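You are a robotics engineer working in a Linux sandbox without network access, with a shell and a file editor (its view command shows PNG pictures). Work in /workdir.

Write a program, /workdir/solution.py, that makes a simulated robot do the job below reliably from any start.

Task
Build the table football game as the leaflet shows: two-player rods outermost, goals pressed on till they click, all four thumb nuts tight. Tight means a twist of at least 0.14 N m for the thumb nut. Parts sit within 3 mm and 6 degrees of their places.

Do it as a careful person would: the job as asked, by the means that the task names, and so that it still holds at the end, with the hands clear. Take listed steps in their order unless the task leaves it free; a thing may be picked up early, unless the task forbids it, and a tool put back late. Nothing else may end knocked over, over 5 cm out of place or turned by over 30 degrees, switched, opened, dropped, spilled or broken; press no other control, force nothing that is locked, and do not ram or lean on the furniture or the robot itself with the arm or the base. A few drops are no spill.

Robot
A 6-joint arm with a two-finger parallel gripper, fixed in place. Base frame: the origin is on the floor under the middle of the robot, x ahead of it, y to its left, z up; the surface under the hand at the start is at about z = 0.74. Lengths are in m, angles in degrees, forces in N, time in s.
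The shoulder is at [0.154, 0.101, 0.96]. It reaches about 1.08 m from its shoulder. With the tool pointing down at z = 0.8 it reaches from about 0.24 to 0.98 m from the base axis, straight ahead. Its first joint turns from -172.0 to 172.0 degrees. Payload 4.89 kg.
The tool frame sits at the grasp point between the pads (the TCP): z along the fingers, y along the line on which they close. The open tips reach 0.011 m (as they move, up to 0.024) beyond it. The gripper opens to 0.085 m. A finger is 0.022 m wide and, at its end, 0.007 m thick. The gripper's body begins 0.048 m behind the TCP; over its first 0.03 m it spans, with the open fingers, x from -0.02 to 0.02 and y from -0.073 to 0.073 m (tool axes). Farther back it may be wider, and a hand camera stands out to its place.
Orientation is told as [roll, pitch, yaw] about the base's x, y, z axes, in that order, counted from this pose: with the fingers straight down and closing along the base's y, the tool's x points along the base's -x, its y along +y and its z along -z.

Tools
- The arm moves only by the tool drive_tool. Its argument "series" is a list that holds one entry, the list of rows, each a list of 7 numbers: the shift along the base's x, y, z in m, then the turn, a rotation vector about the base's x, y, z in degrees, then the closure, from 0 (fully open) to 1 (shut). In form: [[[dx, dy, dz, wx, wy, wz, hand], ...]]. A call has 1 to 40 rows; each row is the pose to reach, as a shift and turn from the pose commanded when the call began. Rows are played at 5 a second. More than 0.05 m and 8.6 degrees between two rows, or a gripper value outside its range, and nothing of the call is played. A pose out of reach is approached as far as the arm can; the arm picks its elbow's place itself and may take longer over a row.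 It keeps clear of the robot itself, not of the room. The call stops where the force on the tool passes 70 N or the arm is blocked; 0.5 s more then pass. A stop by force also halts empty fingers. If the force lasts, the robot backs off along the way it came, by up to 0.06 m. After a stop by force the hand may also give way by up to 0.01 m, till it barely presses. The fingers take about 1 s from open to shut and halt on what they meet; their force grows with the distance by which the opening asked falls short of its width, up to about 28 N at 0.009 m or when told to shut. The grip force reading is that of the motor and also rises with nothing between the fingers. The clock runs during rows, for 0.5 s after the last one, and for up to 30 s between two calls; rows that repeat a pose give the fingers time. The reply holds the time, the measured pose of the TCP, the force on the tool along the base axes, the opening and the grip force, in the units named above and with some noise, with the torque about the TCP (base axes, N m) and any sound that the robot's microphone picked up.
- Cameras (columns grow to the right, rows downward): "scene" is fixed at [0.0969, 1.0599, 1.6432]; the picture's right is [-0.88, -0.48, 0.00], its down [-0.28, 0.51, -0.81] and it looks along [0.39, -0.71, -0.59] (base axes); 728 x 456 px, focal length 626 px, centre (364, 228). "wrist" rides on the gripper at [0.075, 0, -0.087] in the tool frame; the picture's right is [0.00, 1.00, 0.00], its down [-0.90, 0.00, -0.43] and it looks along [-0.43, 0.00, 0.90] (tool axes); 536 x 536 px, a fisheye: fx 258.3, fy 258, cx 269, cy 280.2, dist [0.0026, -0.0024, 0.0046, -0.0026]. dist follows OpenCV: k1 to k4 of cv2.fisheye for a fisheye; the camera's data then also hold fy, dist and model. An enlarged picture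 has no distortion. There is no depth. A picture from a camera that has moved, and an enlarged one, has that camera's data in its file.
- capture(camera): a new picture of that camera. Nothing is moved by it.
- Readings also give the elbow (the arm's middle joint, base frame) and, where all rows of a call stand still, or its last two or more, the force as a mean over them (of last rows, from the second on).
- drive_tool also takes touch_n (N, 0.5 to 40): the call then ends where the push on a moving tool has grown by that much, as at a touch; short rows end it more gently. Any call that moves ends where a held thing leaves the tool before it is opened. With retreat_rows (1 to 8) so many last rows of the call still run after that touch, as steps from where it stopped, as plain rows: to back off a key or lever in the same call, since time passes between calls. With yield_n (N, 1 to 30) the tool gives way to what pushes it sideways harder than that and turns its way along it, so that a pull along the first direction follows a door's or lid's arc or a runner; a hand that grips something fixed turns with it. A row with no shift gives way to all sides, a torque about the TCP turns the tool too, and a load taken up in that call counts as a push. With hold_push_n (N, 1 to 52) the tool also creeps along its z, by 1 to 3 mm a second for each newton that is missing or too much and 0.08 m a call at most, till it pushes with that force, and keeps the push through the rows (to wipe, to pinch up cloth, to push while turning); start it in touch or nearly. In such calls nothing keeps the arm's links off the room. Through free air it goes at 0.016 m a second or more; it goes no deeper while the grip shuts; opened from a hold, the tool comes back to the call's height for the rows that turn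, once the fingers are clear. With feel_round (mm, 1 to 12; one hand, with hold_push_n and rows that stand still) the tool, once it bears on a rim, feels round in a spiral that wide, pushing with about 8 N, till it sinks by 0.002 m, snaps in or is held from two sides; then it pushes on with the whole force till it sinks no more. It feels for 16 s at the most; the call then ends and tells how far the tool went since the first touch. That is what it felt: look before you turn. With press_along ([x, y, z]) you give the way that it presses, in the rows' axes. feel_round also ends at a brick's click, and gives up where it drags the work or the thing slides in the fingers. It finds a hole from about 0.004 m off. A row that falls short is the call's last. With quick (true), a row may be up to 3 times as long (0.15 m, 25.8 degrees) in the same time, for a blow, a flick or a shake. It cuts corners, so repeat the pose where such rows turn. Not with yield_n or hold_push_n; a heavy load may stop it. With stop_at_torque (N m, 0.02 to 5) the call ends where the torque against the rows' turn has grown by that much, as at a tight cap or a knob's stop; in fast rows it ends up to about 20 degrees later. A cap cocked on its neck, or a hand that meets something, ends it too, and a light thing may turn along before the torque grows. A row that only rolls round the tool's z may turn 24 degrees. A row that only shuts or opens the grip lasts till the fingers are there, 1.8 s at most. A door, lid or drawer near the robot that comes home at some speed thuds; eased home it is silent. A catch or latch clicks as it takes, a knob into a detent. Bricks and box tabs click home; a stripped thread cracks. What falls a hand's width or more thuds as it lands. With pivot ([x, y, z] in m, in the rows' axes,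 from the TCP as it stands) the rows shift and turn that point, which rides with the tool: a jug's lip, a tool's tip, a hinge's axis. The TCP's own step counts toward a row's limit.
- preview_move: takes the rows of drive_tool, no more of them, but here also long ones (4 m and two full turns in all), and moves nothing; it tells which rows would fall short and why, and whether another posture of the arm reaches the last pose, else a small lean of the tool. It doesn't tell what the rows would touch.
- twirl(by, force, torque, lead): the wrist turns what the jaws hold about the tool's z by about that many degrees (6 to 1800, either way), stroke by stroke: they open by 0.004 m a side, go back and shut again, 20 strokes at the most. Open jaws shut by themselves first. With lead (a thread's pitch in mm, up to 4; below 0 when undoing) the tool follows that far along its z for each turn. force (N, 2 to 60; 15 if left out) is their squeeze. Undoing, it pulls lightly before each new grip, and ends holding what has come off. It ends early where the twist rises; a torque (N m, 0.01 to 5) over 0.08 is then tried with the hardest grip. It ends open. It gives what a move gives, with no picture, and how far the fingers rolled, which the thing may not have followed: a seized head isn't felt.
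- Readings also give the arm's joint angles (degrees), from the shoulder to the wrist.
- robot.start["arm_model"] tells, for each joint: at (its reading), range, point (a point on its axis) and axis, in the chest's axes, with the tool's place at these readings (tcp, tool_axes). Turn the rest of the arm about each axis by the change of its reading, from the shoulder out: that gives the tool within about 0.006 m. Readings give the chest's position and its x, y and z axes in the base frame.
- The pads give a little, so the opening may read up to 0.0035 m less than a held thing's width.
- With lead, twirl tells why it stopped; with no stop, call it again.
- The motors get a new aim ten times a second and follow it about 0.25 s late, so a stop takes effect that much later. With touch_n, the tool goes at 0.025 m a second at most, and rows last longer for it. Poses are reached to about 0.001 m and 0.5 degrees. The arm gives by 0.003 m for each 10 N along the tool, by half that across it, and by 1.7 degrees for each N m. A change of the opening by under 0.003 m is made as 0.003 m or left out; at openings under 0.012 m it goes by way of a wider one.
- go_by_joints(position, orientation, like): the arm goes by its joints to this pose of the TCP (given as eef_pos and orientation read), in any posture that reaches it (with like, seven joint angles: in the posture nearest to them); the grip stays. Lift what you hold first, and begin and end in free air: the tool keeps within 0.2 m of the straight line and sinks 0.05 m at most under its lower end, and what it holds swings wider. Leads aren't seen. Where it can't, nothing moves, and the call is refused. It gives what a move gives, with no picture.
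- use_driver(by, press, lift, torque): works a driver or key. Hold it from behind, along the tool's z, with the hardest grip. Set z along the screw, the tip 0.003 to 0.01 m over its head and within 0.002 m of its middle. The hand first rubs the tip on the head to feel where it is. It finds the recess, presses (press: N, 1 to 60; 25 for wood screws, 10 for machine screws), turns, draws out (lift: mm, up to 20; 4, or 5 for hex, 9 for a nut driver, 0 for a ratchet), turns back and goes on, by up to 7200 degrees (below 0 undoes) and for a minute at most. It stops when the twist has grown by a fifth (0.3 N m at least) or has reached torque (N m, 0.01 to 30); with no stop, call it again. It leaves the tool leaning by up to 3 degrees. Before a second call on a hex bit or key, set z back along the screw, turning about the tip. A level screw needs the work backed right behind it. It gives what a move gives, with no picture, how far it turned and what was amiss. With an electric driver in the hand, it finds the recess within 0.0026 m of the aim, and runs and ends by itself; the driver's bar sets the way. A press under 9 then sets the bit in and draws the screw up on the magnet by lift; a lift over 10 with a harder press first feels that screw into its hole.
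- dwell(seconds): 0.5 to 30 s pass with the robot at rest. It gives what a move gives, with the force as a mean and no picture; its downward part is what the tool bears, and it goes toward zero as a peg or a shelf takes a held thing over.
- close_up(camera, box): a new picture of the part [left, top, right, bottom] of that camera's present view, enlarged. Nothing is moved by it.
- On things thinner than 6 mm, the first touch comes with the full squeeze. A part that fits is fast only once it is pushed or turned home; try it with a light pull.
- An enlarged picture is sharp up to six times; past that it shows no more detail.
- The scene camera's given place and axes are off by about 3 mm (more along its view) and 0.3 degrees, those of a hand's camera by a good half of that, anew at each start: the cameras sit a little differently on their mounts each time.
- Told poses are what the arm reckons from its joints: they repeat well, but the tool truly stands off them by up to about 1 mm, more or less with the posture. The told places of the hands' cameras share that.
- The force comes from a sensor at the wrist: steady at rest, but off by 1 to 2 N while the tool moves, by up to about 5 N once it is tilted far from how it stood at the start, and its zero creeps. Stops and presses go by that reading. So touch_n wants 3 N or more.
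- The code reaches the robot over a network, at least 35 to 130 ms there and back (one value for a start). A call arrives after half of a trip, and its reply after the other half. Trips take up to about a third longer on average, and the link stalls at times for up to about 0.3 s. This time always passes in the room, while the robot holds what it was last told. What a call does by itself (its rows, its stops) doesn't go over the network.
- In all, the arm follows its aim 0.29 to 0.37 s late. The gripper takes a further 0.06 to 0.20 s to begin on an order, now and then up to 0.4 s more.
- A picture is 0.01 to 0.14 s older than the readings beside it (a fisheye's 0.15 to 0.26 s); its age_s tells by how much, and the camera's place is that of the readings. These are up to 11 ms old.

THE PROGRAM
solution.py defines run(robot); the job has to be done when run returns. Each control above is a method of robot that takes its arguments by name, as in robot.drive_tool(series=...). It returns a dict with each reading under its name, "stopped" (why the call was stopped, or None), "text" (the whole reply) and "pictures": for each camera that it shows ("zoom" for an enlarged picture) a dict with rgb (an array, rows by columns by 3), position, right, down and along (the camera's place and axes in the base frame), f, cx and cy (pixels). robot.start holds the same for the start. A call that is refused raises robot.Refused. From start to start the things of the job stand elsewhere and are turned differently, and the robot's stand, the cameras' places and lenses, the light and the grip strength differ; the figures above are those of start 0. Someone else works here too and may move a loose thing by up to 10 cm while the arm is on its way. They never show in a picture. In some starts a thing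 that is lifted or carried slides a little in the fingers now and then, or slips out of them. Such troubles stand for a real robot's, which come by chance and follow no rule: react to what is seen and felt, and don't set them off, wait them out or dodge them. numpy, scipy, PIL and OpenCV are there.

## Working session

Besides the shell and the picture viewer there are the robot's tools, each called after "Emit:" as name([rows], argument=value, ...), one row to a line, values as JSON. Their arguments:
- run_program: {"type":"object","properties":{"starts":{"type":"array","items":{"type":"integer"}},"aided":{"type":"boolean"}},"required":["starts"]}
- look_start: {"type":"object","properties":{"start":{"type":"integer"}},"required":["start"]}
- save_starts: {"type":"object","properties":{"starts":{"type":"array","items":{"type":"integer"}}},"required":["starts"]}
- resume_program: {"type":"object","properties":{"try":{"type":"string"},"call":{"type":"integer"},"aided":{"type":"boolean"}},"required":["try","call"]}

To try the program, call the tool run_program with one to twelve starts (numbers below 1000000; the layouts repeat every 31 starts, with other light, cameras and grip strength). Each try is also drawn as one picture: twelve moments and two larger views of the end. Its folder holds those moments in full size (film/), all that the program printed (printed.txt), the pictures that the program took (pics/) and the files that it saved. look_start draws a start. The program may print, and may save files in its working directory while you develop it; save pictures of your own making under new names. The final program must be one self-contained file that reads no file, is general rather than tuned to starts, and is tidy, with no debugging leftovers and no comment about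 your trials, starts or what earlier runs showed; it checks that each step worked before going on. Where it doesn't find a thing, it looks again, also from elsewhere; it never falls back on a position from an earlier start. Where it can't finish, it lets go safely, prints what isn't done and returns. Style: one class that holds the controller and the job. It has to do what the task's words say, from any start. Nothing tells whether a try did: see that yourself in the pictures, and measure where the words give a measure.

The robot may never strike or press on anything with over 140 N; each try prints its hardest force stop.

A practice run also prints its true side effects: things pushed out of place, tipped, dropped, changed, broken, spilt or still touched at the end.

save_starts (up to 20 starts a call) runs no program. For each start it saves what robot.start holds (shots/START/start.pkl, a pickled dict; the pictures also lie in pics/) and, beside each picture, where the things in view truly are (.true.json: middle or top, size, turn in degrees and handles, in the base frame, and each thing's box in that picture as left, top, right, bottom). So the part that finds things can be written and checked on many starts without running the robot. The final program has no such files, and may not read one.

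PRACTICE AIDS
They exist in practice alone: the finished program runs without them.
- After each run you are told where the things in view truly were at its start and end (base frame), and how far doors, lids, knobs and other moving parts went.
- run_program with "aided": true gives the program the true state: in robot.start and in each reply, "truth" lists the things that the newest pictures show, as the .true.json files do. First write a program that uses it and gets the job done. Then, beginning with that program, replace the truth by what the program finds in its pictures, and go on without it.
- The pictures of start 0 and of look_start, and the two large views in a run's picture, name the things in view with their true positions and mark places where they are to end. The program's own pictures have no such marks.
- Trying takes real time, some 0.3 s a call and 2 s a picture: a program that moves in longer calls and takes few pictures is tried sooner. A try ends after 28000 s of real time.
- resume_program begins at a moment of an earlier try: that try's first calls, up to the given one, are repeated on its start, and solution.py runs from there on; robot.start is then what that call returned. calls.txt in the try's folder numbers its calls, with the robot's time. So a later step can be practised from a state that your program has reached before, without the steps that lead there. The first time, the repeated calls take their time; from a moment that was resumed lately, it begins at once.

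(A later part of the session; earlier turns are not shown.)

```bash
cd /workdir && cat src/e_arm.py && cat src/d_search.py
```

```text
# -------------------------------------------------------------------- arm

DOWN = turn('y', 180)                   # the tool's axes at orientation [0, 0, 0]
FULL_OPENING = 0.085
FIRST_JOINT = np.array([0.06, 0.0, 0.96])
SIDE_OFFSET, WRIST_LINK, TOOL_LENGTH, ARM_LENGTH = 0.1336, 0.0997, 0.2423, 0.805
ROLL_LIMIT = 170
GIVE = 0.3 * MM                         # how far the arm gives along the tool, for each newton


def wrist_of(place, pointing):
    """The frame from which the last joint counts, that of the fourth joint, and the arm's stretch."""
    wrist = place - TOOL_LENGTH * pointing - FIRST_JOINT
    first = np.arctan2(wrist[1], wrist[0]) - np.arcsin(min(1, SIDE_OFFSET / np.hypot(*wrist[:2])))
    ahead, side = np.array([[np.cos(first), np.sin(first), 0], [-np.sin(first), np.cos(first), 0]])
    back = unit(np.cross(side, pointing))
    joint = wrist + WRIST_LINK * back
    last, fourth = shift(*place), shift(*FIRST_JOINT + joint)
    last[:3, :3], fourth[:3, :3] = np.array([back, np.cross(pointing, back), pointing]).T, np.array([ahead, side, Z]).T
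    return Record(last=last, fourth=fourth, stretch=np.hypot(joint @ ahead, joint[2]))


def wrist_at(pose):
    return wrist_of(pose[:3, 3], pose[:3, 2])


def roll_of(pose):
    return heading(pose[:3, 0] @ wrist_at(pose).last[:3, :3])


def reachable(pose):
    return pose[2, 2] < -0.5 and 0.22 < wrist_at(pose).stretch < ARM_LENGTH and abs(roll_of(pose)) < ROLL_LIMIT


def tool_pose(place, yaw=0.0, pitch=0.0):
    return shift(*place) @ turn('yz', pitch, yaw) @ DOWN


def path(start, end, stride, swing):
    """Poses along the straight line, turning the way that the last joint allows."""
    rolls = roll_of(start), roll_of(end)
    count = max(1, int(np.linalg.norm(end[:3, 3] - start[:3, 3]) / stride + 0.999))
    while True:
        poses = [start]
        for share in np.linspace(0, 1, count + 1)[1:]:
            place, pointing = (start[:3, k] + share * (end[:3, k] - start[:3, k]) for k in (3, 2))
            roll = rolls[0] + share * (rolls[1] - rolls[0])
            poses.append(wrist_of(place, unit(pointing)).last @ turn('z', roll))
        widest = max(apart(*pair)[1] for pair in zip(poses, poses[1:]))
        if widest <= swing:
            return poses[1:]
        count = max(count + 1, int(count * min(widest / swing, 4)))


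def route(corners, stride, swing):
    """The paths from each corner to the next."""
    return [pose for start, end in zip(corners, corners[1:]) if not np.allclose(start, end)
            for pose in path(start, end, stride, swing)]


def nearest_on(line, pose):
    """The pose on the way through the line's poses that is nearest to the given one."""
    way = [start @ small_motion(share * motion_of(inverse(start) @ end))
           for start, end in zip(line, line[1:]) for share in np.linspace(0, 1, 21)]
    return min(way, key=lambda one: np.dot(apart(one, pose), (1, 0.5 * MM)))


def within_reach(pose):
    """The pose, drawn in toward the robot as far as is needed."""
    inward = shift(*unit((FIRST_JOINT - pose[:3, 3]) * [1, 1, 0]) * 0.01)
    while wrist_at(pose).stretch > ARM_LENGTH:
        pose = inward @ pose
    return pose


# ---------------------------------------------------------------- the kit

def grip(width, holds, depth, floor, turns=(0, 180), slants=(), sides=(), squares=0, stance=UPRIGHT, cost=0, fits=True):
    """The ways to hold a part across that width when it rests in the stance; lengths are given in mm.

    The fingers close on one of the holds, the best first, with their tips that deep beyond it
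    but not under the floor. The turns are the directions in which they may close, 0 being along
    y. They may lean, slant and shift to the sides; up to a certain slant they square the part
    as they shut. A grasp has a cost, the tool's pose in the part's frame, the part's pose in
    the shut hand, and tells whether it is firm enough to fit the part with.
    """
    def lacking(tool):
        return max(0, floor * MM - carry(tool, tips)[:, 2].min())

    def both_ways(values):
        return 0, *values, *(-value for value in values)

    width, depth, grasps = width * MM, depth * MM, []
    forward = shift(z=depth - tip_reach(width))
    tips = [(x, y, tip_reach(width)) for x in (-0.011, 0.011) for y in (-width / 2 - 0.007, width / 2 + 0.007)]
    for (rank, hold), yaw, lean, side, slant in itertools.product(
            enumerate(holds), turns, range(-50, 51, 10), both_ways(sides), both_ways(slants)):
        square = shift(*carry(stance, np.array(hold) * MM)) @ turn('yz', lean, yaw) @ DOWN
        square = square @ shift(x=side * MM + 0.7 * np.sign(lean) * lacking(square @ forward))
        tool, firm = square @ turn('x', slant) @ forward, abs(slant) <= squares
        raised = inverse(stance) @ shift(z=lacking(tool))
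        awkward = (rank + 1) // 2 * 1.5 + abs(lean) / 10 + abs(side) / 3 + abs(slant) / 3 + 3 * (not firm)
        if lacking(tool) < 0.6 * depth + 3 * MM:
            grasps.append(Record(cost=cost + awkward, tool=raised @ tool, fits=fits and firm, width=width,
                                 widest=width + 3.3 * MM + 0.4 * MM * abs(slant),
                                 held=inverse(raised @ (square @ forward if firm else tool))))
    return grasps


def grips_fallen(stances, *arguments, **options):
    """Grasps for a part that has fallen over; it is stood up, and taken anew, before it is fitted."""
    return [grasp for stance in stances for grasp in grip(*arguments, stance=stance, cost=5, fits=False, **options)]


def kind(shape, grasps, entry, bears=3, stand_off=0):
    """How a part is handled; lengths are given in mm.

    It comes down the stand-off behind its seat, meets its guides at the entry height over
    the seat, and is as far in as it goes by itself once it bears.
    """
    return Record(shape=shape, grasps=sorted(grasps, key=lambda grasp: grasp.cost), entry=entry * MM,
                  bears=bears * MM, stand_off=stand_off * MM)


def kit():
    """The kinds of parts, in the order in which they are looked for."""
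    kinds, across, any_way, slants = {}, (90, 270), range(0, 360, 15), (8, 16, 24, 32)
    for colour in ('red', 'blue'):
        shape = goal_model(colour)
        grasps = grip(66, [(0, 0, 23)], 11, 7, slants=(8, 16))
        grasps += grip(32, [(0, -20, 23), (0, 20, 23)], 11, 7, across, slants, cost=4, fits=False)
        grasps += grips_fallen(shape.fallen, 66, [(0, 0, 22)], 7, 2)
        grasps += grips_fallen(shape.fallen[:2], 34, [(0, -25, 17), (0, 25, 17)], -2, 2, across, slants)
        kinds[f'{colour} goal'] = kind(shape, grasps, PIN_TOP, 3.2, stand_off=3)
        for name, players, holds in (('three', (-50, 0, 50), (-25, 25, -90)), ('two', (-38, 38), (-15, 0, 15, -90))):
            grasps = [grasp for roll in (8, 16, 24, 36, 48, 60, 75, 90, 0) for way in {roll, -roll}
                      for grasp in grip(6, [(0, y, 0) for y in holds], 9 if roll < 70 else 6, -20, across,
                                        stance=turn('y', way), cost=roll / 4)]
            kinds[f'{colour} {name}-player rod'] = kind(rod_model(colour, players), grasps, NOTCH_DEPTH, 5)
        shape = score_bar_model(colour)
        grasps = grip(16, [(0, y, 5) for y in (0, -15, 15, -28, 28)], 4, 1, across, (8, 16))
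        grasps += grips_fallen(shape.fallen, 25, [(0, y, 12.5) for y in (20, 10, 30)], 5, 1, across)
        grasps += [grasp for stance in shape.fallen
                   for grasp in grips_fallen([stance], 3.5, [(3.5 * stance[2, 0], -40.2, 22.5)], 1.5, 1.5)]
        kinds[f'{colour} score bar'] = kind(shape, grasps, 6, 2.5)
    shape = end_wall_model()
    grasps = grip(22, [(0, 0, 41), (0, -45, 38), (0, 45, 38)], 14, 15, across, (8, 24, 32), squares=8)
    grasps += [grasp for stance in shape.fallen for y in (-66, 66)
               for grasp in grips_fallen([stance], 72, [(8.5 * stance[2, 0], y, 11.5), (0, y, 14)], 3, 2)]
    grasps += grips_fallen(shape.fallen, 18, [(0, 0, 41)], 6, 2, across)
    kinds['end wall'] = kind(shape, grasps, STUD_TOP)
    shape = side_wall_model()
    grasps = grip(8, [(x, 0, 36) for x in (0, -30, 30)], 14, 18, slants=(8, 16, 24), squares=24)
    grasps += grip(8, [(x, 0, 43) for x in (0, -60, 60, -120, 120)], 7, 18, slants=(35, 42), squares=42, cost=3)
    grasps += grips_fallen(shape.fallen[1:], 50, [(x, 0, 25) for x in (0, -64, 64)], 3, 1)
    kinds['side wall'] = kind(shape, grasps, WALL)
    grasps = grip(22, [(x, 0, 5) for x in (0, -30, 30, -60, 60)], 5, 0.5, slants=(8, 16))
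    kinds['top rail'] = kind(rail_model(), grasps, STUD_TOP - WALL)
    kinds['ball'] = kind(ball_model(), grip(20, [(0, 0, 10)], 6, 3, any_way, sides=[4]), 2, 3.5)
    shape = nut_model()
    grasps = grip(20, [(0, 0, 7)], 4, 2.5, any_way, sides=[4])
    grasps += grips_fallen(shape.fallen, 20, [(0, 0, 6)], 5, 2, across, sides=[4])
    kinds['thumb nut'] = kind(shape, grasps, STUD_TOP - WALL - RAIL, 7.2)
    return kinds


def leaflet_steps():
    """Each part's seat on the board, in the leaflet's order."""
    steps = [('end wall', -STUD_X, 0, 0, 0), ('end wall', STUD_X, 0, 0, 180),
             ('side wall', 0, STUD_Y, 0, 0), ('side wall', 0, -STUD_Y, 0, 0),
             ('red goal', -PIN_X, 0, 0, 0), ('blue goal', PIN_X, 0, 0, 180),
             ('red three-player rod', NOTCHES[2], 0, ROD_HEIGHT, 0),
             ('red two-player rod', NOTCHES[0], 0, ROD_HEIGHT, 0),
             ('blue three-player rod', NOTCHES[1], 0, ROD_HEIGHT, 180),
             ('blue two-player rod', NOTCHES[3], 0, ROD_HEIGHT, 180),
             *[('top rail', 0, STUD_Y * s, WALL, 0) for s in (1, -1)],
             *[('thumb nut', STUD_X * s, STUD_Y * t, WALL + RAIL, 0) for s, t in ((1, 1), (-1, -1), (-1, 1), (1, -1))],
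             ('red score bar', -STUD_X, 0, WALL, 180), ('blue score bar', STUD_X, 0, WALL, 180),
             *[('ball', 0, STUD_Y * s, WALL + RAIL - 2, 0) for s in (1, -1)]]
    return [Record(name=name, seat=shift(x * MM, y * MM, z * MM) @ turn('z', yaw), part=None, tries=0)
            for name, x, y, z, yaw in steps]


# ---------------------------------------------------------- finding things

TABLE = 0.74
CELL, PLAN_CORNER, PLAN_SIZE = 2.5 * MM, np.array([0.0, -1.1]), (520, 880)
PLAN_LEVEL = TABLE + 0.02


def colours_of(view):
    """The picture's colour classes, judged against the colour of the table."""
    logs = np.log(cv2.GaussianBlur(view.rgb, (0, 0), 0.7) + 4)
    red, blue, light = logs[..., 0] - logs[..., 1], logs[..., 2] - logs[..., 1], logs[..., 1]
    table = (red < -0.02) & (red > -0.35) & (blue > -0.03) & (blue < 0.22) & (light > 4.0)
    table[int(0.63 * len(table)):] = False
    usual = [np.median(c[table]) if table.sum() > 2000 else fallback
             for c, fallback in ((red, -0.12), (blue, 0.08), (light, 4.8))]
    red, blue, light = red - usual[0], blue - usual[1], light - usual[2]
    warm = red - blue
    white = (warm > 0.17) & (warm < 0.52) & (red > 0.05) & (blue < -0.04) & (light > -0.25)
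    paper = cv2.morphologyEx(np.uint8(white), cv2.MORPH_OPEN, np.ones((4, 4)))
    return {'red': (red > 0.35) & (blue > -0.4 * red) & (blue < 0.2),
            'blue': (blue > 0.2) & (red < 0.12),
            'green': (red < -0.15) & (blue < -0.25),
            'white': white,
            'paper': cv2.morphologyEx(paper, cv2.MORPH_CLOSE, np.ones((37, 37))),
            'black': ((np.hypot(red - 0.12, blue + 0.05) < 0.22) & (light < -0.12)
                      & ((warm > 0.14) | (light < -0.95))),
            'brown': (red > 0.28) & (blue < -0.4 * red) & (blue > -1.02 * red),
            'wood': (blue < -0.95 * red) & (blue > -2 * red) & (warm > 0.5),
            'brass': (red > 0.03) & (blue < -1.8 * red) & (warm > 0.55),
            'table': (np.hypot(red, blue) < 0.1) & (light > -0.9)}


def paint(view, shape, pose, *colours):
    """The outlines of the model's solids, as the view shows them on the plan (in 1/16 cells)."""
    eye, outlines = view.pose[:3, 3], []
    for solid in shape.solids:
        if not colours or solid.colour in colours:
            rays = carry(pose, solid.corners) - eye
            places = eye[:2] + rays[:, :2] * (PLAN_LEVEL - eye[2]) / np.minimum(rays[:, 2:], -5 * MM)
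            outlines.append(cv2.convexHull(((places - PLAN_CORNER) / CELL * 16).round().astype(np.int32)))
    return outlines


def fill(outlines, size=PLAN_SIZE, corner=(0, 0)):
    mask = np.zeros(size[::-1], np.uint8)
    for outline in outlines:
        cv2.fillConvexPoly(mask, outline - 16 * np.int32(corner), 255, cv2.LINE_AA, 4)
    return (mask > 200).astype(np.uint8)


def evidence(view, colour, known):
    """A plan of the table: 1 where the colour is, -1 where it is not, 0 where hidden or explained."""
    if not view.maps:
        cells = np.stack(np.meshgrid(*map(np.arange, PLAN_SIZE)), -1) * CELL + PLAN_CORNER
        pixels = project(view, np.dstack([cells, np.full(cells.shape[:2], PLAN_LEVEL)]))
        covered = fill([outline for hider in view.hiders for outline in paint(view, *hider)])
        seen = in_picture(view, pixels, 3) & (cv2.dilate(covered, np.ones((7, 7))) == 0)
        view.maps = {name: ((sample(np.float32(mask), pixels) > 0.5) * 2 - 1).astype(np.int8) * seen
                     for name, mask in colours_of(view).items()}
    explained = fill([outline for other in known for outline in paint(view, *other, colour, 'other')])
    plan = view.maps[colour].astype(np.float32)
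    plan[(cv2.dilate(explained, np.ones((5, 5))) > 0) & (plan > 0)] = 0
    return plan


def stencil(view, shape, pose, colour):
    """Weights for the model's outline and the margin round it, and their corner on the plan."""
    outlines = paint(view, shape, pose, colour)
    spots = np.vstack(outlines).reshape(-1, 2) // 16
    corner = spots.min(0) - 4
    size = np.minimum(spots.max(0) + 6 - corner, 400)
    inside, whole = fill(outlines, size, corner), fill(paint(view, shape, pose), size, corner)
    margin = cv2.dilate(inside, np.ones((7, 7))) > cv2.dilate(whole, np.ones((3, 3)))
    return np.float32(inside / max(inside.sum(), 1) - margin / max(margin.sum(), 1)) / 2, corner


def slide(view, plan, shape, pose, colour, box=None, reach=0):
    """Shifts the model to where it matches the plan best, with its thickest place within the box.

    Returns the match, 1 at best, and the pose.
    """
    weights, corner = stencil(view, shape, pose, colour)
    low, size = corner - reach, np.array([2 * reach + 1] * 2)
    if box is not None:
        low, size = box[:2] - cv2.minMaxLoc(cv2.GaussianBlur(weights, (0, 0), 2.5))[3], box[2:4]
    window = cv2.warpAffine(plan, np.float32([[1, 0, -low[0]], [0, 1, -low[1]]]),
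                            size + weights.shape[::-1] - 1, flags=cv2.INTER_NEAREST)
    _, match, _, place = cv2.minMaxLoc(cv2.matchTemplate(window, weights, cv2.TM_CCORR))
    eye = view.pose[2, 3]
    scale = (eye - carry(pose, shape.heart)[2]) / (eye - PLAN_LEVEL)
    return match, shift(*(low + place - corner) * CELL * scale) @ pose


def likeness(view, shape, pose, known):
    """How well the model's colours match the view."""
    colours = {solid.colour for solid in shape.solids} - {'other'}
    return np.mean([slide(view, evidence(view, colour, known), shape, pose, colour, reach=1)[0]
                    for colour in colours])


def spun(shape, pose, degrees):
    return about(carry(pose, shape.heart), degrees) @ pose


def search(view, shape, rests, known, near=None):
    """The places in the view that look like the model: (match, pose), the best first."""
    plan = evidence(view, shape.colour, known)
    blobs = cv2.morphologyEx(np.uint8(plan > 0), cv2.MORPH_OPEN, np.ones((2, 2)))
    blobs = cv2.morphologyEx(blobs, cv2.MORPH_CLOSE, np.ones((3, 3)))
    _, _, boxes, middles = cv2.connectedComponentsWithStats(blobs)
    found = []
    for box, middle in zip(boxes[1:], middles[1:] * CELL + PLAN_CORNER):
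        if box[4] < 15 or near is not None and np.linalg.norm(middle - near[:2]) > 0.16 + shape.radius:
            continue
        for rest in rests:
            start = shift(*middle - carry(rest, shape.heart)[:2], TABLE) @ rest
            if not 0.12 < box[4] / max((stencil(view, shape, start, shape.colour)[0] > 0).sum(), 1) < 20:
                continue
            yaws = shape.yaws if rest[2, 2] > 0.9 else range(0, 360, 10)
            tries = [slide(view, plan, shape, spun(shape, start, yaw), shape.colour, box) for yaw in yaws]
            match, pose = max(tries, key=lambda one: one[0])
            for step in (0, 5, 2.5, 1.2) if match > 0.15 else ():
                match, pose = max((slide(view, plan, shape, spun(shape, pose, by), shape.colour, reach=5)
                                   for by in {-step, 0, step}), key=lambda one: one[0])
            found.append((match, pose))
    return sorted(found, key=lambda one: -one[0])


def raised_clear(view, shape, pose, known):
    """Slides a model that would lie within other things up its line of sight, till it rests on them."""
    ray = view.pose[:3, 3] - carry(pose, shape.middle)
    for rise in np.arange(0, 0.033, 0.002):
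        if all(gap(shape, shift(*ray * rise / ray[2]) @ pose, *other, 0) > -2.5 * MM for other in known):
            return shift(*ray * (rise and rise + 2 * MM) / ray[2]) @ pose
    return pose


def fit_resting(view, shape, pose, known, reach=5 * MM):
    if shape.slack:
        return fit([view], shape, pose, shape.slack, reach, known)
    return fit([view], shape, pose, (5, 5, 1.5 if shape.period else 0.4, 0.3, 0.3, 3), reach, known, axes=np.eye(4))


def right_way_round(views, shape, pose, known, doubt=0.0):
    """Tells a model's pose from its twin, which has to match better by the doubt."""
    def merit(pose):
        return sum(edge_support(view, shape, fit_resting(view, shape, pose, known, 3 * MM)[0], known)
                   / (len(shape.edges) + len(shape.rounds)) + likeness(view, shape, pose, known) for view in views)

    if not shape.twin:
        return pose
    middle = shift(*shape.middle)
    twin = pose @ middle @ turn('z', 180) @ inverse(middle)
    views = [view for view in views if likeness(view, shape, pose, known) > 0.1]
    return twin if merit(twin) > merit(pose) + doubt else pose


def find(views, shape, rests, known, allowed, guess=None):
    """The pose of the model that the views bear out best, or None. With a guess, it looks near that."""
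    near = None if guess is None else carry(guess, shape.middle)
    tries = [(match, pose, view) for view in views for match, pose in search(view, shape, rests, known, near)
             if match > 0.25 and allowed(carry(pose, shape.middle))]
    tries = sorted(tries, key=lambda one: -one[0])[:5]
    tries = [(raised_clear(view, shape, pose, known) if shape.radius < 0.06 else pose, view)
             for match, pose, view in tries if match > tries[0][0] - 0.3]
    best, found = 0.85, None
    for pose, view in tries + [(guess, view) for view in views if guess is not None]:
        pose, share, _ = fit_resting(view, shape, pose, known)
        twins = [spun(shape, pose, by) for by in ((0, 180) if shape.twin else (0,))]
        match = max(likeness(view, shape, twin, known) for twin in twins)
        echo = max([likeness(other, shape, pose, known) for other in views if other is not view], default=0)
        clash = min([gap(shape, pose, *other, 0) for other in known], default=0) < -4.5 * MM
        merit = match + share + 0.4 * echo - 0.3 * clash
        if match > 0.25 and merit > best and (guess is None or share > 0.55):
            best, found, witness = merit, pose, view
    if found is not None and shape.repeats:
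        found = slid_to_match(witness, shape, found, found[:3, 0], 0.08, known)
        found = fit_resting(witness, shape, found, known, 3 * MM)[0]
    return None if found is None else right_way_round(views, shape, found, known)


def table_outline(views):
    """The near part of the table top, as a convex outline on the plan."""
    cells = []
    for view in views:
        top = cv2.erode(np.uint8(evidence(view, 'table', []) > 0), np.ones((3, 3)))
        top[:, int((0.92 - PLAN_CORNER[0]) / CELL):] = 0
        _, labels, boxes, _ = cv2.connectedComponentsWithStats(top)
        cells.append(np.argwhere(labels == 1 + boxes[1:, 4].argmax())[:, ::-1])
    return cv2.convexHull(np.float32(np.vstack(cells) * CELL + PLAN_CORNER))
```

```bash
cd /workdir && cat src/c_vision.py; sed -n 1,330p src/f_control.py
```

```text
# --------------------------------------------------------------- pictures

def view_of(picture, correction=np.eye(4)):
    """A picture with its camera's pose; the correction acts in the camera's own frame."""
    left, _, right = np.linalg.svd(np.array([picture[k] for k in ('right', 'down', 'along')]).T)
    told = shift(*picture['position'])
    told[:3, :3] = left @ right
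    return Record(rgb=np.asarray(picture['rgb'], np.float32), told=told, pose=told @ correction,
                  focal=np.array([picture['f'], picture.get('fy', picture['f'])]),
                  centre=np.array([picture['cx'], picture['cy']]) - 0.5,
                  fisheye=picture.get('dist'), hiders=[], maps={})


def project(view, points):
    local = (points - view.pose[:3, 3]) @ view.pose[:3, :3]
    if view.fisheye is None:
        return local[..., :2] / np.maximum(local[..., 2:], 1e-4) * view.focal + view.centre
    off_axis = np.maximum(np.linalg.norm(local[..., :2], axis=-1, keepdims=True), 1e-9)
    angle = np.arctan2(off_axis, local[..., 2:])
    angle = angle * np.polyval([*view.fisheye[::-1], 1], np.minimum(angle, 1.3) ** 2)
    return local[..., :2] / off_axis * angle * view.focal + view.centre


def in_picture(view, pixels, margin=0):
    size = np.array(view.rgb.shape[1::-1])
    inside = ((pixels >= margin) & (pixels <= size - 1 - margin)).all(-1)
    if view.fisheye is not None:
        inside &= np.linalg.norm(pixels - view.centre, axis=-1) < 1.08 * view.focal[0] - margin
    return inside


def sample(image, pixels, border=0):
    pixels = pixels.astype(np.float32)
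    return cv2.remap(image, pixels[..., 0], pixels[..., 1], cv2.INTER_LINEAR,
                     borderValue=(border,) * 4)


def hidden(points, eye, shape, pose, grow=-0.15 * MM):
    """Which points the model hides from the eye."""
    back = inverse(pose)
    points, eye = carry(back, points), carry(back, eye)
    rays = eye - points
    nearest = np.clip(((shape.middle - points) * rays).sum(1) / (rays * rays).sum(1), 0, 1)
    near = np.linalg.norm(points + nearest[:, None] * rays - shape.middle, axis=1) < shape.radius + MM
    normals = shape.planes[..., :3].reshape(-1, 3).T
    size = (near.sum(), *shape.planes.shape[:2])
    height = (points[near] @ normals).reshape(size) + shape.planes[..., 3] - grow
    rate = (rays[near] @ normals).reshape(size)
    rate[rate == 0] = 1e-12
    crossing = -height / rate
    enter = np.where(rate < 0, crossing, 0).max(2)
    leave = np.where(rate > 0, crossing, 1).min(2)
    near[near] = (np.maximum(enter, 0) < np.minimum(leave, 1)).any(1)
    return near


def visible_edges(view, shape, pose, hiders=(), most=700):
    """Points on the edges that the view shows: place, direction, and whether it is a white line."""
    eye = carry(inverse(pose), view.pose[:3, 3])
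    edges = [shape.edges]
    middle, axis, radius, slope = np.split(shape.rounds, [3, 6, 7], axis=1)
    to_eye = eye - middle
    height = (to_eye * axis).sum(1, keepdims=True)
    across = to_eye - height * axis
    cosine = (radius + slope * height) / np.maximum(np.linalg.norm(across, axis=1, keepdims=True), 1e-9)
    for side in (-1, 1):
        outward = (cosine * unit(across)
                   + side * np.sqrt(np.maximum(1 - cosine ** 2, 0)) * np.cross(axis, unit(across)))
        outline = np.hstack([middle + radius * outward, unit(axis + slope * outward), 0 * radius])
        edges.append(outline[np.abs(cosine[:, 0]) < 0.98])
    edges = np.vstack(edges)
    edges = edges[in_picture(view, project(view, carry(pose, edges[:, :3])), 6)]
    edges = edges[::len(edges) // (3 * most) + 1]
    edges = edges[~hidden(carry(pose, edges[:, :3]), view.pose[:3, 3], shape, pose)]
    edges = edges[::len(edges) // most + 1]
    for other, where in [*view.hiders, *hiders]:
        edges = edges[~hidden(carry(pose, edges[:, :3]), view.pose[:3, 3], other, where, 0.7 * MM)]
    return edges


def match_edges(view, pose, edges, reach):
    """Looks across each edge, up to the reach, for the step in the picture that belongs to it."""
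    points = carry(pose, edges[:, :3])
    pixels = project(view, points)
    along = unit(project(view, points + 0.1 * MM * edges[:, 3:6] @ pose[:3, :3].T) - pixels)
    normal = along[:, ::-1] * [1, -1]
    gradient = np.stack([((project(view, points + 0.1 * MM * axis) - pixels) * normal).sum(1)
                         for axis in np.eye(3)], 1) / (0.1 * MM)
    scale = np.linalg.norm(gradient, axis=1)
    spread = np.maximum(reach * scale, 1.5)[:, None]
    is_line = edges[:, 6:] > 0
    stride = np.maximum(np.maximum(spread / 18, 0.5), is_line * 0.3 * MM * scale[:, None])
    steps = np.arange(-26, 27) * stride
    across = pixels[:, None] + normal[:, None] * steps[..., None]
    profile = sum(sample(view.rgb, across + k * along[:, None]) for k in (-2, -1, 0, 1, 2)) / 5
    taps = np.arange(-7, 8)
    step_kernel = taps * np.exp(-taps ** 2 / 6)
    line_kernel = (1 - taps ** 2 / 7) * np.exp(-taps ** 2 / 14)
    light = (profile + 10) ** 2.2
    gain = 8 / 2.2 / light[:, 18:35].mean(1, keepdims=True) ** (1.7 / 2.2)
    step = cv2.filter2D(light * gain, -1, step_kernel[None] / step_kernel[8:].sum())
    line = cv2.filter2D(profile.min(2), -1, (line_kernel - line_kernel.mean())[None] / 4)
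    strength = np.where(is_line, line - 8, np.sqrt((step ** 2).mean(2))).clip(0)
    strength *= in_picture(view, across, 4)
    peaks = (strength >= np.roll(strength, 1, 1)) & (strength > np.roll(strength, -1, 1))
    merit = peaks * (np.abs(steps) <= spread) * strength / (strength + 25) * np.exp(-(steps / spread) ** 2)
    best, rows = np.clip(merit.argmax(1), 1, 51), np.arange(len(edges))
    before, peak, after = (strength[rows, best + k] for k in (-1, 0, 1))
    offset = steps[rows, best] + stride[:, 0] * (after - before) / np.maximum(4 * peak - 2 * (before + after), 1e-6)
    weight = np.clip((peak - 3) / 12, 0, 1) * (merit.max(1) > 0)
    return Record(points=points, pixels=pixels, normal=normal, gradient=gradient, scale=scale,
                  offset=np.where(weight > 0, offset, 0), weight=weight)


def fit(views, shape, pose, freedom, reach=3 * MM, hiders=(), axes=None):
    """Fits the model's edges to the views.

    The freedom tells how far the pose is expected to be off: mm along and degrees
    about the given axes (the model's own by default). Returns the pose, the share
    of the visible edges that were met, and how many there were.
    """
    anchor = shift(*carry(pose, shape.middle))
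    anchor[:3, :3] = (pose if axes is None else axes)[:3, :3]
    prior = np.diag(1 / np.r_[np.array(freedom[:3]) * MM, np.radians(freedom[3:])] ** 2)
    start, step, share, count = inverse(anchor) @ pose, np.zeros(6), 0.0, 0
    for stage in (1, 0.7, 0.5, 0.3, 0.2, 0.12, 0.08):
        frame = anchor @ small_motion(step)
        matches = []
        for view in views:
            edges = visible_edges(view, shape, frame @ start, hiders)
            if len(edges):
                matches.append(match_edges(view, frame @ start, edges, max(reach * stage, 0.5 * MM)))
        count = sum(len(match.points) for match in matches)
        if count < 12:
            return pose, 0.0, count
        points, gradient, scale, offset, weight = (
            np.concatenate([getattr(match, key) for match in matches])
            for key in ('points', 'gradient', 'scale', 'offset', 'weight'))
        gradient = gradient @ anchor[:3, :3]
        lever = (points - frame[:3, 3]) @ anchor[:3, :3]
        jacobian = np.hstack([gradient, np.cross(lever, gradient)])
        noise = np.hypot(0.5, 0.1 * MM * scale)
        change = np.zeros(6)
        for _ in range(6):
            miss = offset - jacobian @ change
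            tolerance = np.maximum(0.4 * reach * stage * scale, 1.5 * noise)
            trust = weight / (1 + (miss / tolerance) ** 2) ** 2 / noise ** 2 * min(1, 60 / count)
            change = np.linalg.solve(jacobian.T * trust @ jacobian + prior,
                                     jacobian.T @ (trust * offset) - prior @ step)
        moved = small_motion(np.r_[np.zeros(3), change[3:]]) @ small_motion(np.r_[np.zeros(3), step[3:]])
        step = np.r_[step[:3] + change[:3], motion_of(moved)[3:]]
        share = np.mean((weight > 0.15) & (np.abs(miss) < np.maximum(1.0, 0.35 * MM * scale)))
    return small_motion(motion_of(anchor @ small_motion(step) @ start)), share, count


def edge_support(view, shape, pose, hiders=()):
    """The model's edge points that the view bears out, less those that it does not."""
    edges = visible_edges(view, shape, pose, hiders, most=5000)
    if not len(edges):
        return 0.0
    match = match_edges(view, pose, edges, 0.8 * MM)
    near = np.abs(match.offset) < np.maximum(1.0, 0.5 * MM * match.scale)
    return (2 * match.weight * near - 1).sum()


def slid_to_match(view, shape, pose, direction, span, hiders=()):
    """Slides the model along the direction to where the view bears out most of its edges."""
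    poses = [shift(*direction * offset) @ pose for offset in np.arange(-span, span, 1.5 * MM)]
    return max([pose, *poses], key=lambda one: edge_support(view, shape, one, hiders))


class Trouble(Exception):
    """An attempt went wrong; the step can be tried again."""


class Failure(Exception):
    """The job can not be finished."""


class TableFootball:
    """The controller and the job."""

    HOVER = 0.085                       # how far the tool stands back to look at a part
    NUT_TORQUE = 0.25                   # N m
    STATIONS = (0.55, 0.22, -0.10, -0.40, -0.68)

    def __init__(self, robot):
        self.robot = robot
        self.reading = robot.start
        self.aim = self.tool()          # the commanded pose
        self.opening = FULL_OPENING
        self.zero = self.wrench()
        self.correction = np.eye(4)
        self.kinds = kit()
        self.steps = leaflet_steps()
        self.things = []
        self.pitch = self.table = self.bare = None
        self.headroom = 0.018           # the room kept on the way from place to place
        self.back = np.inf              # the room's wall is beyond this x
        self.load = self.held = None    # the part in the hand and its pose in the tool's frame
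        self.width = 0                  # its width between the fingers

    # ------------------------------------------------------------- moving

    def tool(self):
        return shift(*self.reading['eef_pos']) @ turn('xyz', *self.reading['orientation']) @ DOWN

    def wrench(self):
        return np.r_[self.reading.get('mean force', self.reading['force']), self.reading['ft_torque']]

    def holding(self):
        return -4.7 * MM < self.reading['width'] - self.width < 3.3 * MM

    def order(self, control, **arguments):
        try:
            self.reading = control(**arguments)
        except self.robot.Refused as refusal:
            raise Trouble(f'a move was refused: {refusal}')

    def drive(self, poses, **options):
        """Plays the poses as rows. Returns whether the last of them was reached."""
        closure = float(np.clip(1 - self.opening / FULL_OPENING, 0, 1))
        while poses:
            rows = []
            for pose in poses[:40]:
                swing = np.degrees(motion_of(pose @ inverse(self.aim))[3:])
                if np.linalg.norm(swing) > 170:
                    break
                rows.append([*map(float, np.r_[pose[:3, 3] - self.aim[:3, 3], swing]), closure])
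            self.order(self.robot.drive_tool, series=[rows], **options)
            line, poses = [self.aim] + poses[:len(rows)], poses[len(rows):]
            distance, angle = apart(line[-1], self.tool())
            reached = not self.reading['stopped'] and distance < 0.02 and angle < 4
            self.aim = line[-1] if reached else nearest_on(line, self.tool())
            if self.load and not self.holding():
                raise Trouble('it has left the fingers')
            if not reached:
                return False
        return True

    def move(self, pose, stride=0.03, swing=8.0, rest=0, **options):
        return self.drive(path(self.aim, pose, stride, swing) + [pose] * rest, **options)

    def set_fingers(self, opening):
        self.opening = opening
        self.drive([self.aim] * 2)

    def known(self, *without):
        return [(thing.shape, thing.pose) for thing in self.things
                if not any(thing is other for other in without)]

    @staticmethod
    def hand(opening, whole=True):
        return hand_model(round(np.clip(opening, 0.004, FULL_OPENING) / 0.002) * 0.002, whole)

    def has_room(self, tool, opening, known, room, load=None):
        """Whether the hand, with its load, keeps that much room from the known things."""
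        bodies = [(self.hand(opening), tool)] + ([(load.shape, tool @ self.held)] if load else [])
        corners = np.vstack([carry(pose, shape.corners) for shape, pose in bodies])
        return (corners[:, 0].max() < self.back and corners[:, 2].min() > TABLE
                and all(gap(*body, *other, room) >= room for body in bodies for other in known))

    def travel(self, target):
        """Goes up, across and down to the pose, high enough to clear everything."""
        start, known = self.aim, self.known(self.load)
        opening = max(self.opening, self.reading['width'])
        lowest = max(start[2, 3], target[2, 3])
        for height, inset in itertools.product(np.arange(lowest, max(lowest, 1.1) + MM, 0.015), (2.0, 0.85)):
            first, last = (within_reach(shift(z=height - pose[2, 3]) @ pose) for pose in (start, target))
            way = [first, *(shift(x=min(0, inset - pose[0, 3])) @ pose for pose in (first, last)), last]
            if all(self.has_room(pose, opening, known, self.headroom, self.load)
                   for pose in [first] + route(way, 0.025, 8)):
                break
        lifted = shift(z=min(0.04, height - start[2, 3]) if self.load else 0) @ start
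        poses = route([start, lifted], 0.015, 8) + route([lifted, first], 0.04, 12) + [first]
        poses += route(way, 0.06, 15) + [last] * 2 + route([last, target], 0.03, 12) + [target] * 2
        if not self.drive(poses, quick=True):
            self.headroom = min(self.headroom + 0.02, 0.06)
            raise Trouble(f"the way was cut short: {self.reading['stopped']}")
        off, play = motion_of(inverse(self.aim) @ self.tool()), np.repeat([MM, 0.008], 3)
        self.aim = self.aim @ small_motion(off - off.clip(-play, play) / 2)

    # ------------------------------------------------------------ looking

    def look(self):
        view = view_of(self.robot.capture(camera='wrist')['pictures']['wrist'], self.correction)
        view.hiders = [(self.hand(self.reading['width'], False), self.tool())]
        return view

    def look_at(self, place, height, yaw):
        """A view of the place, leaning outward if it is far; the yaw counts from the arm's direction."""
        self.opening = self.opening if self.load else FULL_OPENING
        spot = shift(*place[:2], TABLE) @ turn('z', heading(place - FIRST_JOINT))
        for rise, lean in sorted(itertools.product(range(10), range(5)), key=sum):
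            pose = spot @ turn('y', -10 * lean) @ tool_pose([0, 0, height + 0.02 * rise], yaw - 12) @ shift(x=-0.04)
            if reachable(pose) and self.has_room(pose, self.opening, self.known(self.load), 0.02, self.load):
                self.travel(pose)
                break
        return self.look()

    def views_round(self, place):
        """More and more views: of the place, if one is given, and then of the whole table."""
        for height, yaw in ((0.22, 0), (0.3, 100), (0.3, -100)) if place is not None else ():
            yield self.look_at(place, height, yaw)
        for x, yaw, order in ((0.72, 100, 1), (0.45, 0, -1)):
            for y in self.STATIONS[::order]:
                yield self.look_at(np.array([x, y, TABLE]), 0.27, yaw)

    def on_table(self, place, reach=0.85):
        near = self.pitch is None or np.linalg.norm(place - self.pitch.pose[:3, 3]) < reach
        return near and cv2.pointPolygonTest(self.table, (min(place[0], 0.88), place[1]), True) > 0.005

    def add_thing(self, name, shape, views, reach=0.85, fallen=False, mistaken=()):
        rests = shape.rests + (shape.fallen if fallen else [])
        pose = find(views, shape, rests, [*self.known(), *mistaken], lambda place: self.on_table(place, reach))
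        if pose is not None:
            self.things.append(Record(name=name, shape=shape, pose=pose, seat=None))
            return self.things[-1]

    def search_for(self, name, shape, place=None):
        """Looks for a thing from one place after another, and makes sure of it from close by."""
        mistaken = []
        for view in self.views_round(place):
            while len(mistaken) < 12 and (thing := self.add_thing(name, shape, [view], 0.85, True, mistaken)):
                if self.locate(thing, self.look_at(thing.pose[:3, 3], 0.14 + shape.radius / 2, 0)):
                    return thing
                self.forget(thing)
                mistaken.append((shape, thing.pose))
        raise Trouble(f'the {name} is not to be seen')

    def forget(self, thing):
        self.things = [other for other in self.things if other is not thing]

    def survey(self):
        """Looks over the table, measures the camera's mount and finds everything."""
        views = []
        for y in self.STATIONS[::1 if self.aim[1, 3] > -0.1 else -1]:
            self.travel(within_reach(tool_pose([0.63, y, 1.04], -90, 8)))
            views.append(self.look())
        self.table = table_outline(views)
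        self.bare = np.any([evidence(view, 'table', []) > 0 for view in views], axis=0)
        self.pitch = self.add_thing('board', pitch_model(), views) or self.search_for('board', pitch_model())
        self.calibrate()
        for view in views:
            view.pose, view.maps = view.told @ self.correction, {}
        for name, shape in (('leaflet', leaflet_model()), ('rod rack', rod_rack_model()),
                            ('wall rack', wall_rack_model()), ('tray', tray_model())):
            self.add_thing(name, shape, views)
        self.add_thing('peg board', peg_board_model(), views, reach=1.1)
        for name, one in self.kinds.items():
            for step in self.steps:
                if step.name == name:
                    self.add_thing(name, one.shape, views)
        self.back = max(1.0, *(carry(thing.pose, thing.shape.corners)[:, 0].max() for thing in self.things)) + 0.012

    def calibrate(self):
        """Finds how the camera sits on the hand from views of the board from all round."""
        sights = []
        for yaw in (-135, -45, 45, 135):
            place = self.pitch.pose[:3, 3] + [-0.04, 0, 0.19]
            self.travel(tool_pose(place, yaw + heading(place - FIRST_JOINT) - 12))
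            view = self.look()
            pose, share, _ = fit([view], self.pitch.shape, self.pitch.pose, (5, 5, 5, 1, 1, 1), 6 * MM)
            if share > 0.5:
                sights.append((view.told, inverse(view.pose) @ pose))
        level = levelled(self.pitch.pose, TABLE + BOARD * MM)

        def misfit(guess):
            camera, board = small_motion(guess[:6]), level @ small_motion(guess[6:])
            scatter = [motion_of(inverse(board) @ told @ camera @ seen) / np.repeat([0.3 * MM, 0.002], 3)
                       for told, seen in sights]
            return np.concatenate([*scatter, guess / [*[2 * MM] * 3, *[0.004] * 3, 1, 1, 0.5 * MM, 0.001, 0.001, 1]])

        best = least_squares(misfit, np.zeros(12), x_scale=MM, loss='soft_l1').x
        self.correction, self.pitch.pose = small_motion(best[:6]), level @ small_motion(best[6:])

    def measure_board(self, view):
        """Measures the board anew, and moves the parts that sit on it along."""
        seated = [thing for thing in self.things if thing.seat is not None]
        shape, start = self.pitch.shape, levelled(self.pitch.pose, TABLE + BOARD * MM)
        pose, share, count = fit([view], shape, start, (1.5, 1.5, 0.7, 0.1, 0.1, 0.4), 3 * MM, self.known(self.pitch))
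        if share < 0.6 and count > 40:
            pose, share, count = fit([view], shape, start, (6, 6, 0.7, 0.1, 0.1, 2), 10 * MM, self.known(self.pitch))
        moved = share < 0.6 and count > 40
        if moved:
            views = (self.look_at(start[:3, 3], 0.3, yaw) for yaw in (0, 90, -90))
            poses = (find([other], shape, shape.rests, self.known(self.pitch, *seated), self.on_table)
                     for other in views)
            pose = next((pose for pose in poses if pose is not None), start)
        self.pitch.pose = pose
        for thing in seated:
            thing.pose = pose @ thing.seat
        if moved:
            raise Trouble('the board is not where it was')

    def locate(self, part, view):
        """Measures a loose part, near where it was. Returns whether the view shows it."""
        rests = part.shape.rests + (part.shape.fallen if part.pose[2, 2] < 0.9 else [])
        pose = find([view], part.shape, rests, self.known(part), self.on_table, part.pose)
        if pose is not None:
            part.pose = pose if part.shape.period or pose[2, 2] < 0.9 else shift(*pose[:3, 3])
        return pose is not None

    def measure_load(self, view):
        """Measures how the part lies between the fingers."""
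        part, tool = self.load, self.tool()
        shape, roll = part.shape, 10 if part.shape.slack else 0.3
        freedom = (2, 0.8, 1.5, roll, 1.5, 0.3) if shape.period else (2, 0.8, 0.3, 0.2, 0.2, 0.2)
        pose, share, _ = fit([view], shape, tool @ self.held, freedom, 2 * MM, axes=tool)
        support = 1.05 * max(edge_support(view, shape, pose), 0) + 20
        slips = [tool @ shift(z=drop) @ turn('y', tilt) @ self.held
                 for drop in (0, 6 * MM) for tilt in ((0,) if part.name == 'ball' else (0, -5, 5, -12, 12))]
        for start in [slid_to_match(view, shape, pose, tool[:3, 0], 0.02), *slips]:
            other, other_share, _ = fit([view], shape, start, (4, 0.8, 4, roll, 4, 0.3), 4 * MM, axes=tool)
            other_support = edge_support(view, shape, other)
            if other_support > support:
                pose, share, support = other, other_share, other_support
        if share < 0.45:
            raise Trouble('it is not seen in the hand')
        turned = inverse(pose) @ right_way_round([view], shape, pose, [], 0.02)
        if turned[0, 0] < 0:
            self.held = self.held @ turned
            raise Trouble('it is the other way round')
        distance, angle = apart(tool @ self.held, pose)
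        part.pose, self.held = pose, inverse(tool) @ pose
        if distance > 4 * MM or angle > (12 if shape.slack else 3):
            raise Trouble('it has slid in the fingers')

    def sits(self, part, seat, view):
        """Whether the view shows the part in the seat."""
        goal = self.pitch.pose @ seat
        freedom = (1.5, 1.5, 1.5, 1, 3 if part.shape.slack else 1, 1) if part.shape.period else (1.5, 1.5, 0.7, *[0.3] * 3)
        pose, share, _ = fit([view], part.shape, goal, freedom, 4 * MM, self.known(part))
        if share > 0.45:
            part.pose = pose = right_way_round([view], part.shape, pose, self.known(part), 0.02)
        distance, angle = apart(goal, pose)
        return share > 0.45 and distance < 2.7 * MM and angle < 5

    # ----------------------------------------------------------- grasping

    def plan(self, part, goal=None, more=()):
        """The best way to take the part, such that it can be set at the goal if one is given; or None."""
        best, others = Record(cost=np.inf), self.known(part) + list(more)
        for grasp in self.kinds[part.name].grasps:
            if grasp.cost > best.cost:
                break
            tool = part.pose @ grasp.tool
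            hover = tool @ shift(z=-self.HOVER)
            cost = grasp.cost + abs(roll_of(tool) - roll_of(self.aim)) / 400
            if (tool[2, 2] > -0.55 or cost > best.cost
                    or not all(map(reachable, (tool, shift(z=0.04) @ tool, hover)))
                    or not self.has_room(tool, grasp.width + 8 * MM, others, 1.5 * MM)
                    or goal is not None and self.setting(part, goal, grasp.held, grasp.width, others) is None):
                continue
            for spare, room, extra in ((9 * MM, 5 * MM, 0), (9 * MM, 2.5 * MM, 1.5), (4 * MM, 1.5 * MM, 4)):
                opening = min(grasp.width + 2 * spare, FULL_OPENING)
                if (cost + extra < best.cost and self.has_room(tool, opening, [(part.shape, part.pose)], MM)
                        and all(self.has_room(tool @ shift(z=-back), opening, others, room)
                                for back in (0, 0.02, 0.045, self.HOVER))):
                    best = Record(cost=cost + extra, tool=tool, hover=hover, opening=opening,
                                  held=grasp.held, width=grasp.width)
        return best if best.cost < np.inf else None

    def setting(self, part, goal, held, width, known, to_fit=True):
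        """The goal, turned if the part allows it, such that the hand can set the part there; or None."""
        screws, options = to_fit and part.name == 'thumb nut', []
        if to_fit and abs(held[1, 2]) > 0.06 and not self.kinds[part.name].rolls:
            return None
        if screws and (np.linalg.norm(carry(held, part.shape.middle)[:2]) > 2.5 * MM or held[2, 2] > -0.998):
            return None
        for yaw in range(0, 360, part.shape.period or 45):
            tool = goal @ turn('z', yaw) @ inverse(held)
            if all(map(reachable, (tool, shift(z=0.08) @ tool, tool @ shift(z=-0.07)))):
                options.append((roll_of(tool) if screws else abs(roll_of(tool)), yaw, tool))
        for _, yaw, tool in sorted(options, key=lambda option: option[:2]):
            if self.has_room(tool, width + 0.01, known, 1.5 * MM):
                return goal @ turn('z', yaw)

    def approach(self, part, goal):
        """Brings the open hand over the part. Returns the part, the grasp, and the views that showed it there."""
        views = []
        for _ in range(7):
            grasp = self.plan(part, goal) or self.plan(part)
            if grasp is None and views:
                raise Trouble('there is no way to hold it')
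            if grasp is None:
                view = self.look_at(part.pose[:3, 3], 0.16, 0)
            else:
                distance, angle = apart(self.aim, grasp.hover)
                self.opening = grasp.opening
                if views and distance < 0.02 and angle < 12:
                    return part, grasp, views
                self.travel(grasp.hover)
                view = self.look()
            before = carry(part.pose, part.shape.middle)
            if self.locate(part, view):
                views = [view] + (views if np.linalg.norm(carry(part.pose, part.shape.middle) - before) < 4 * MM else [])
                part.pose = right_way_round(views, part.shape, part.pose, self.known(part))
            else:
```

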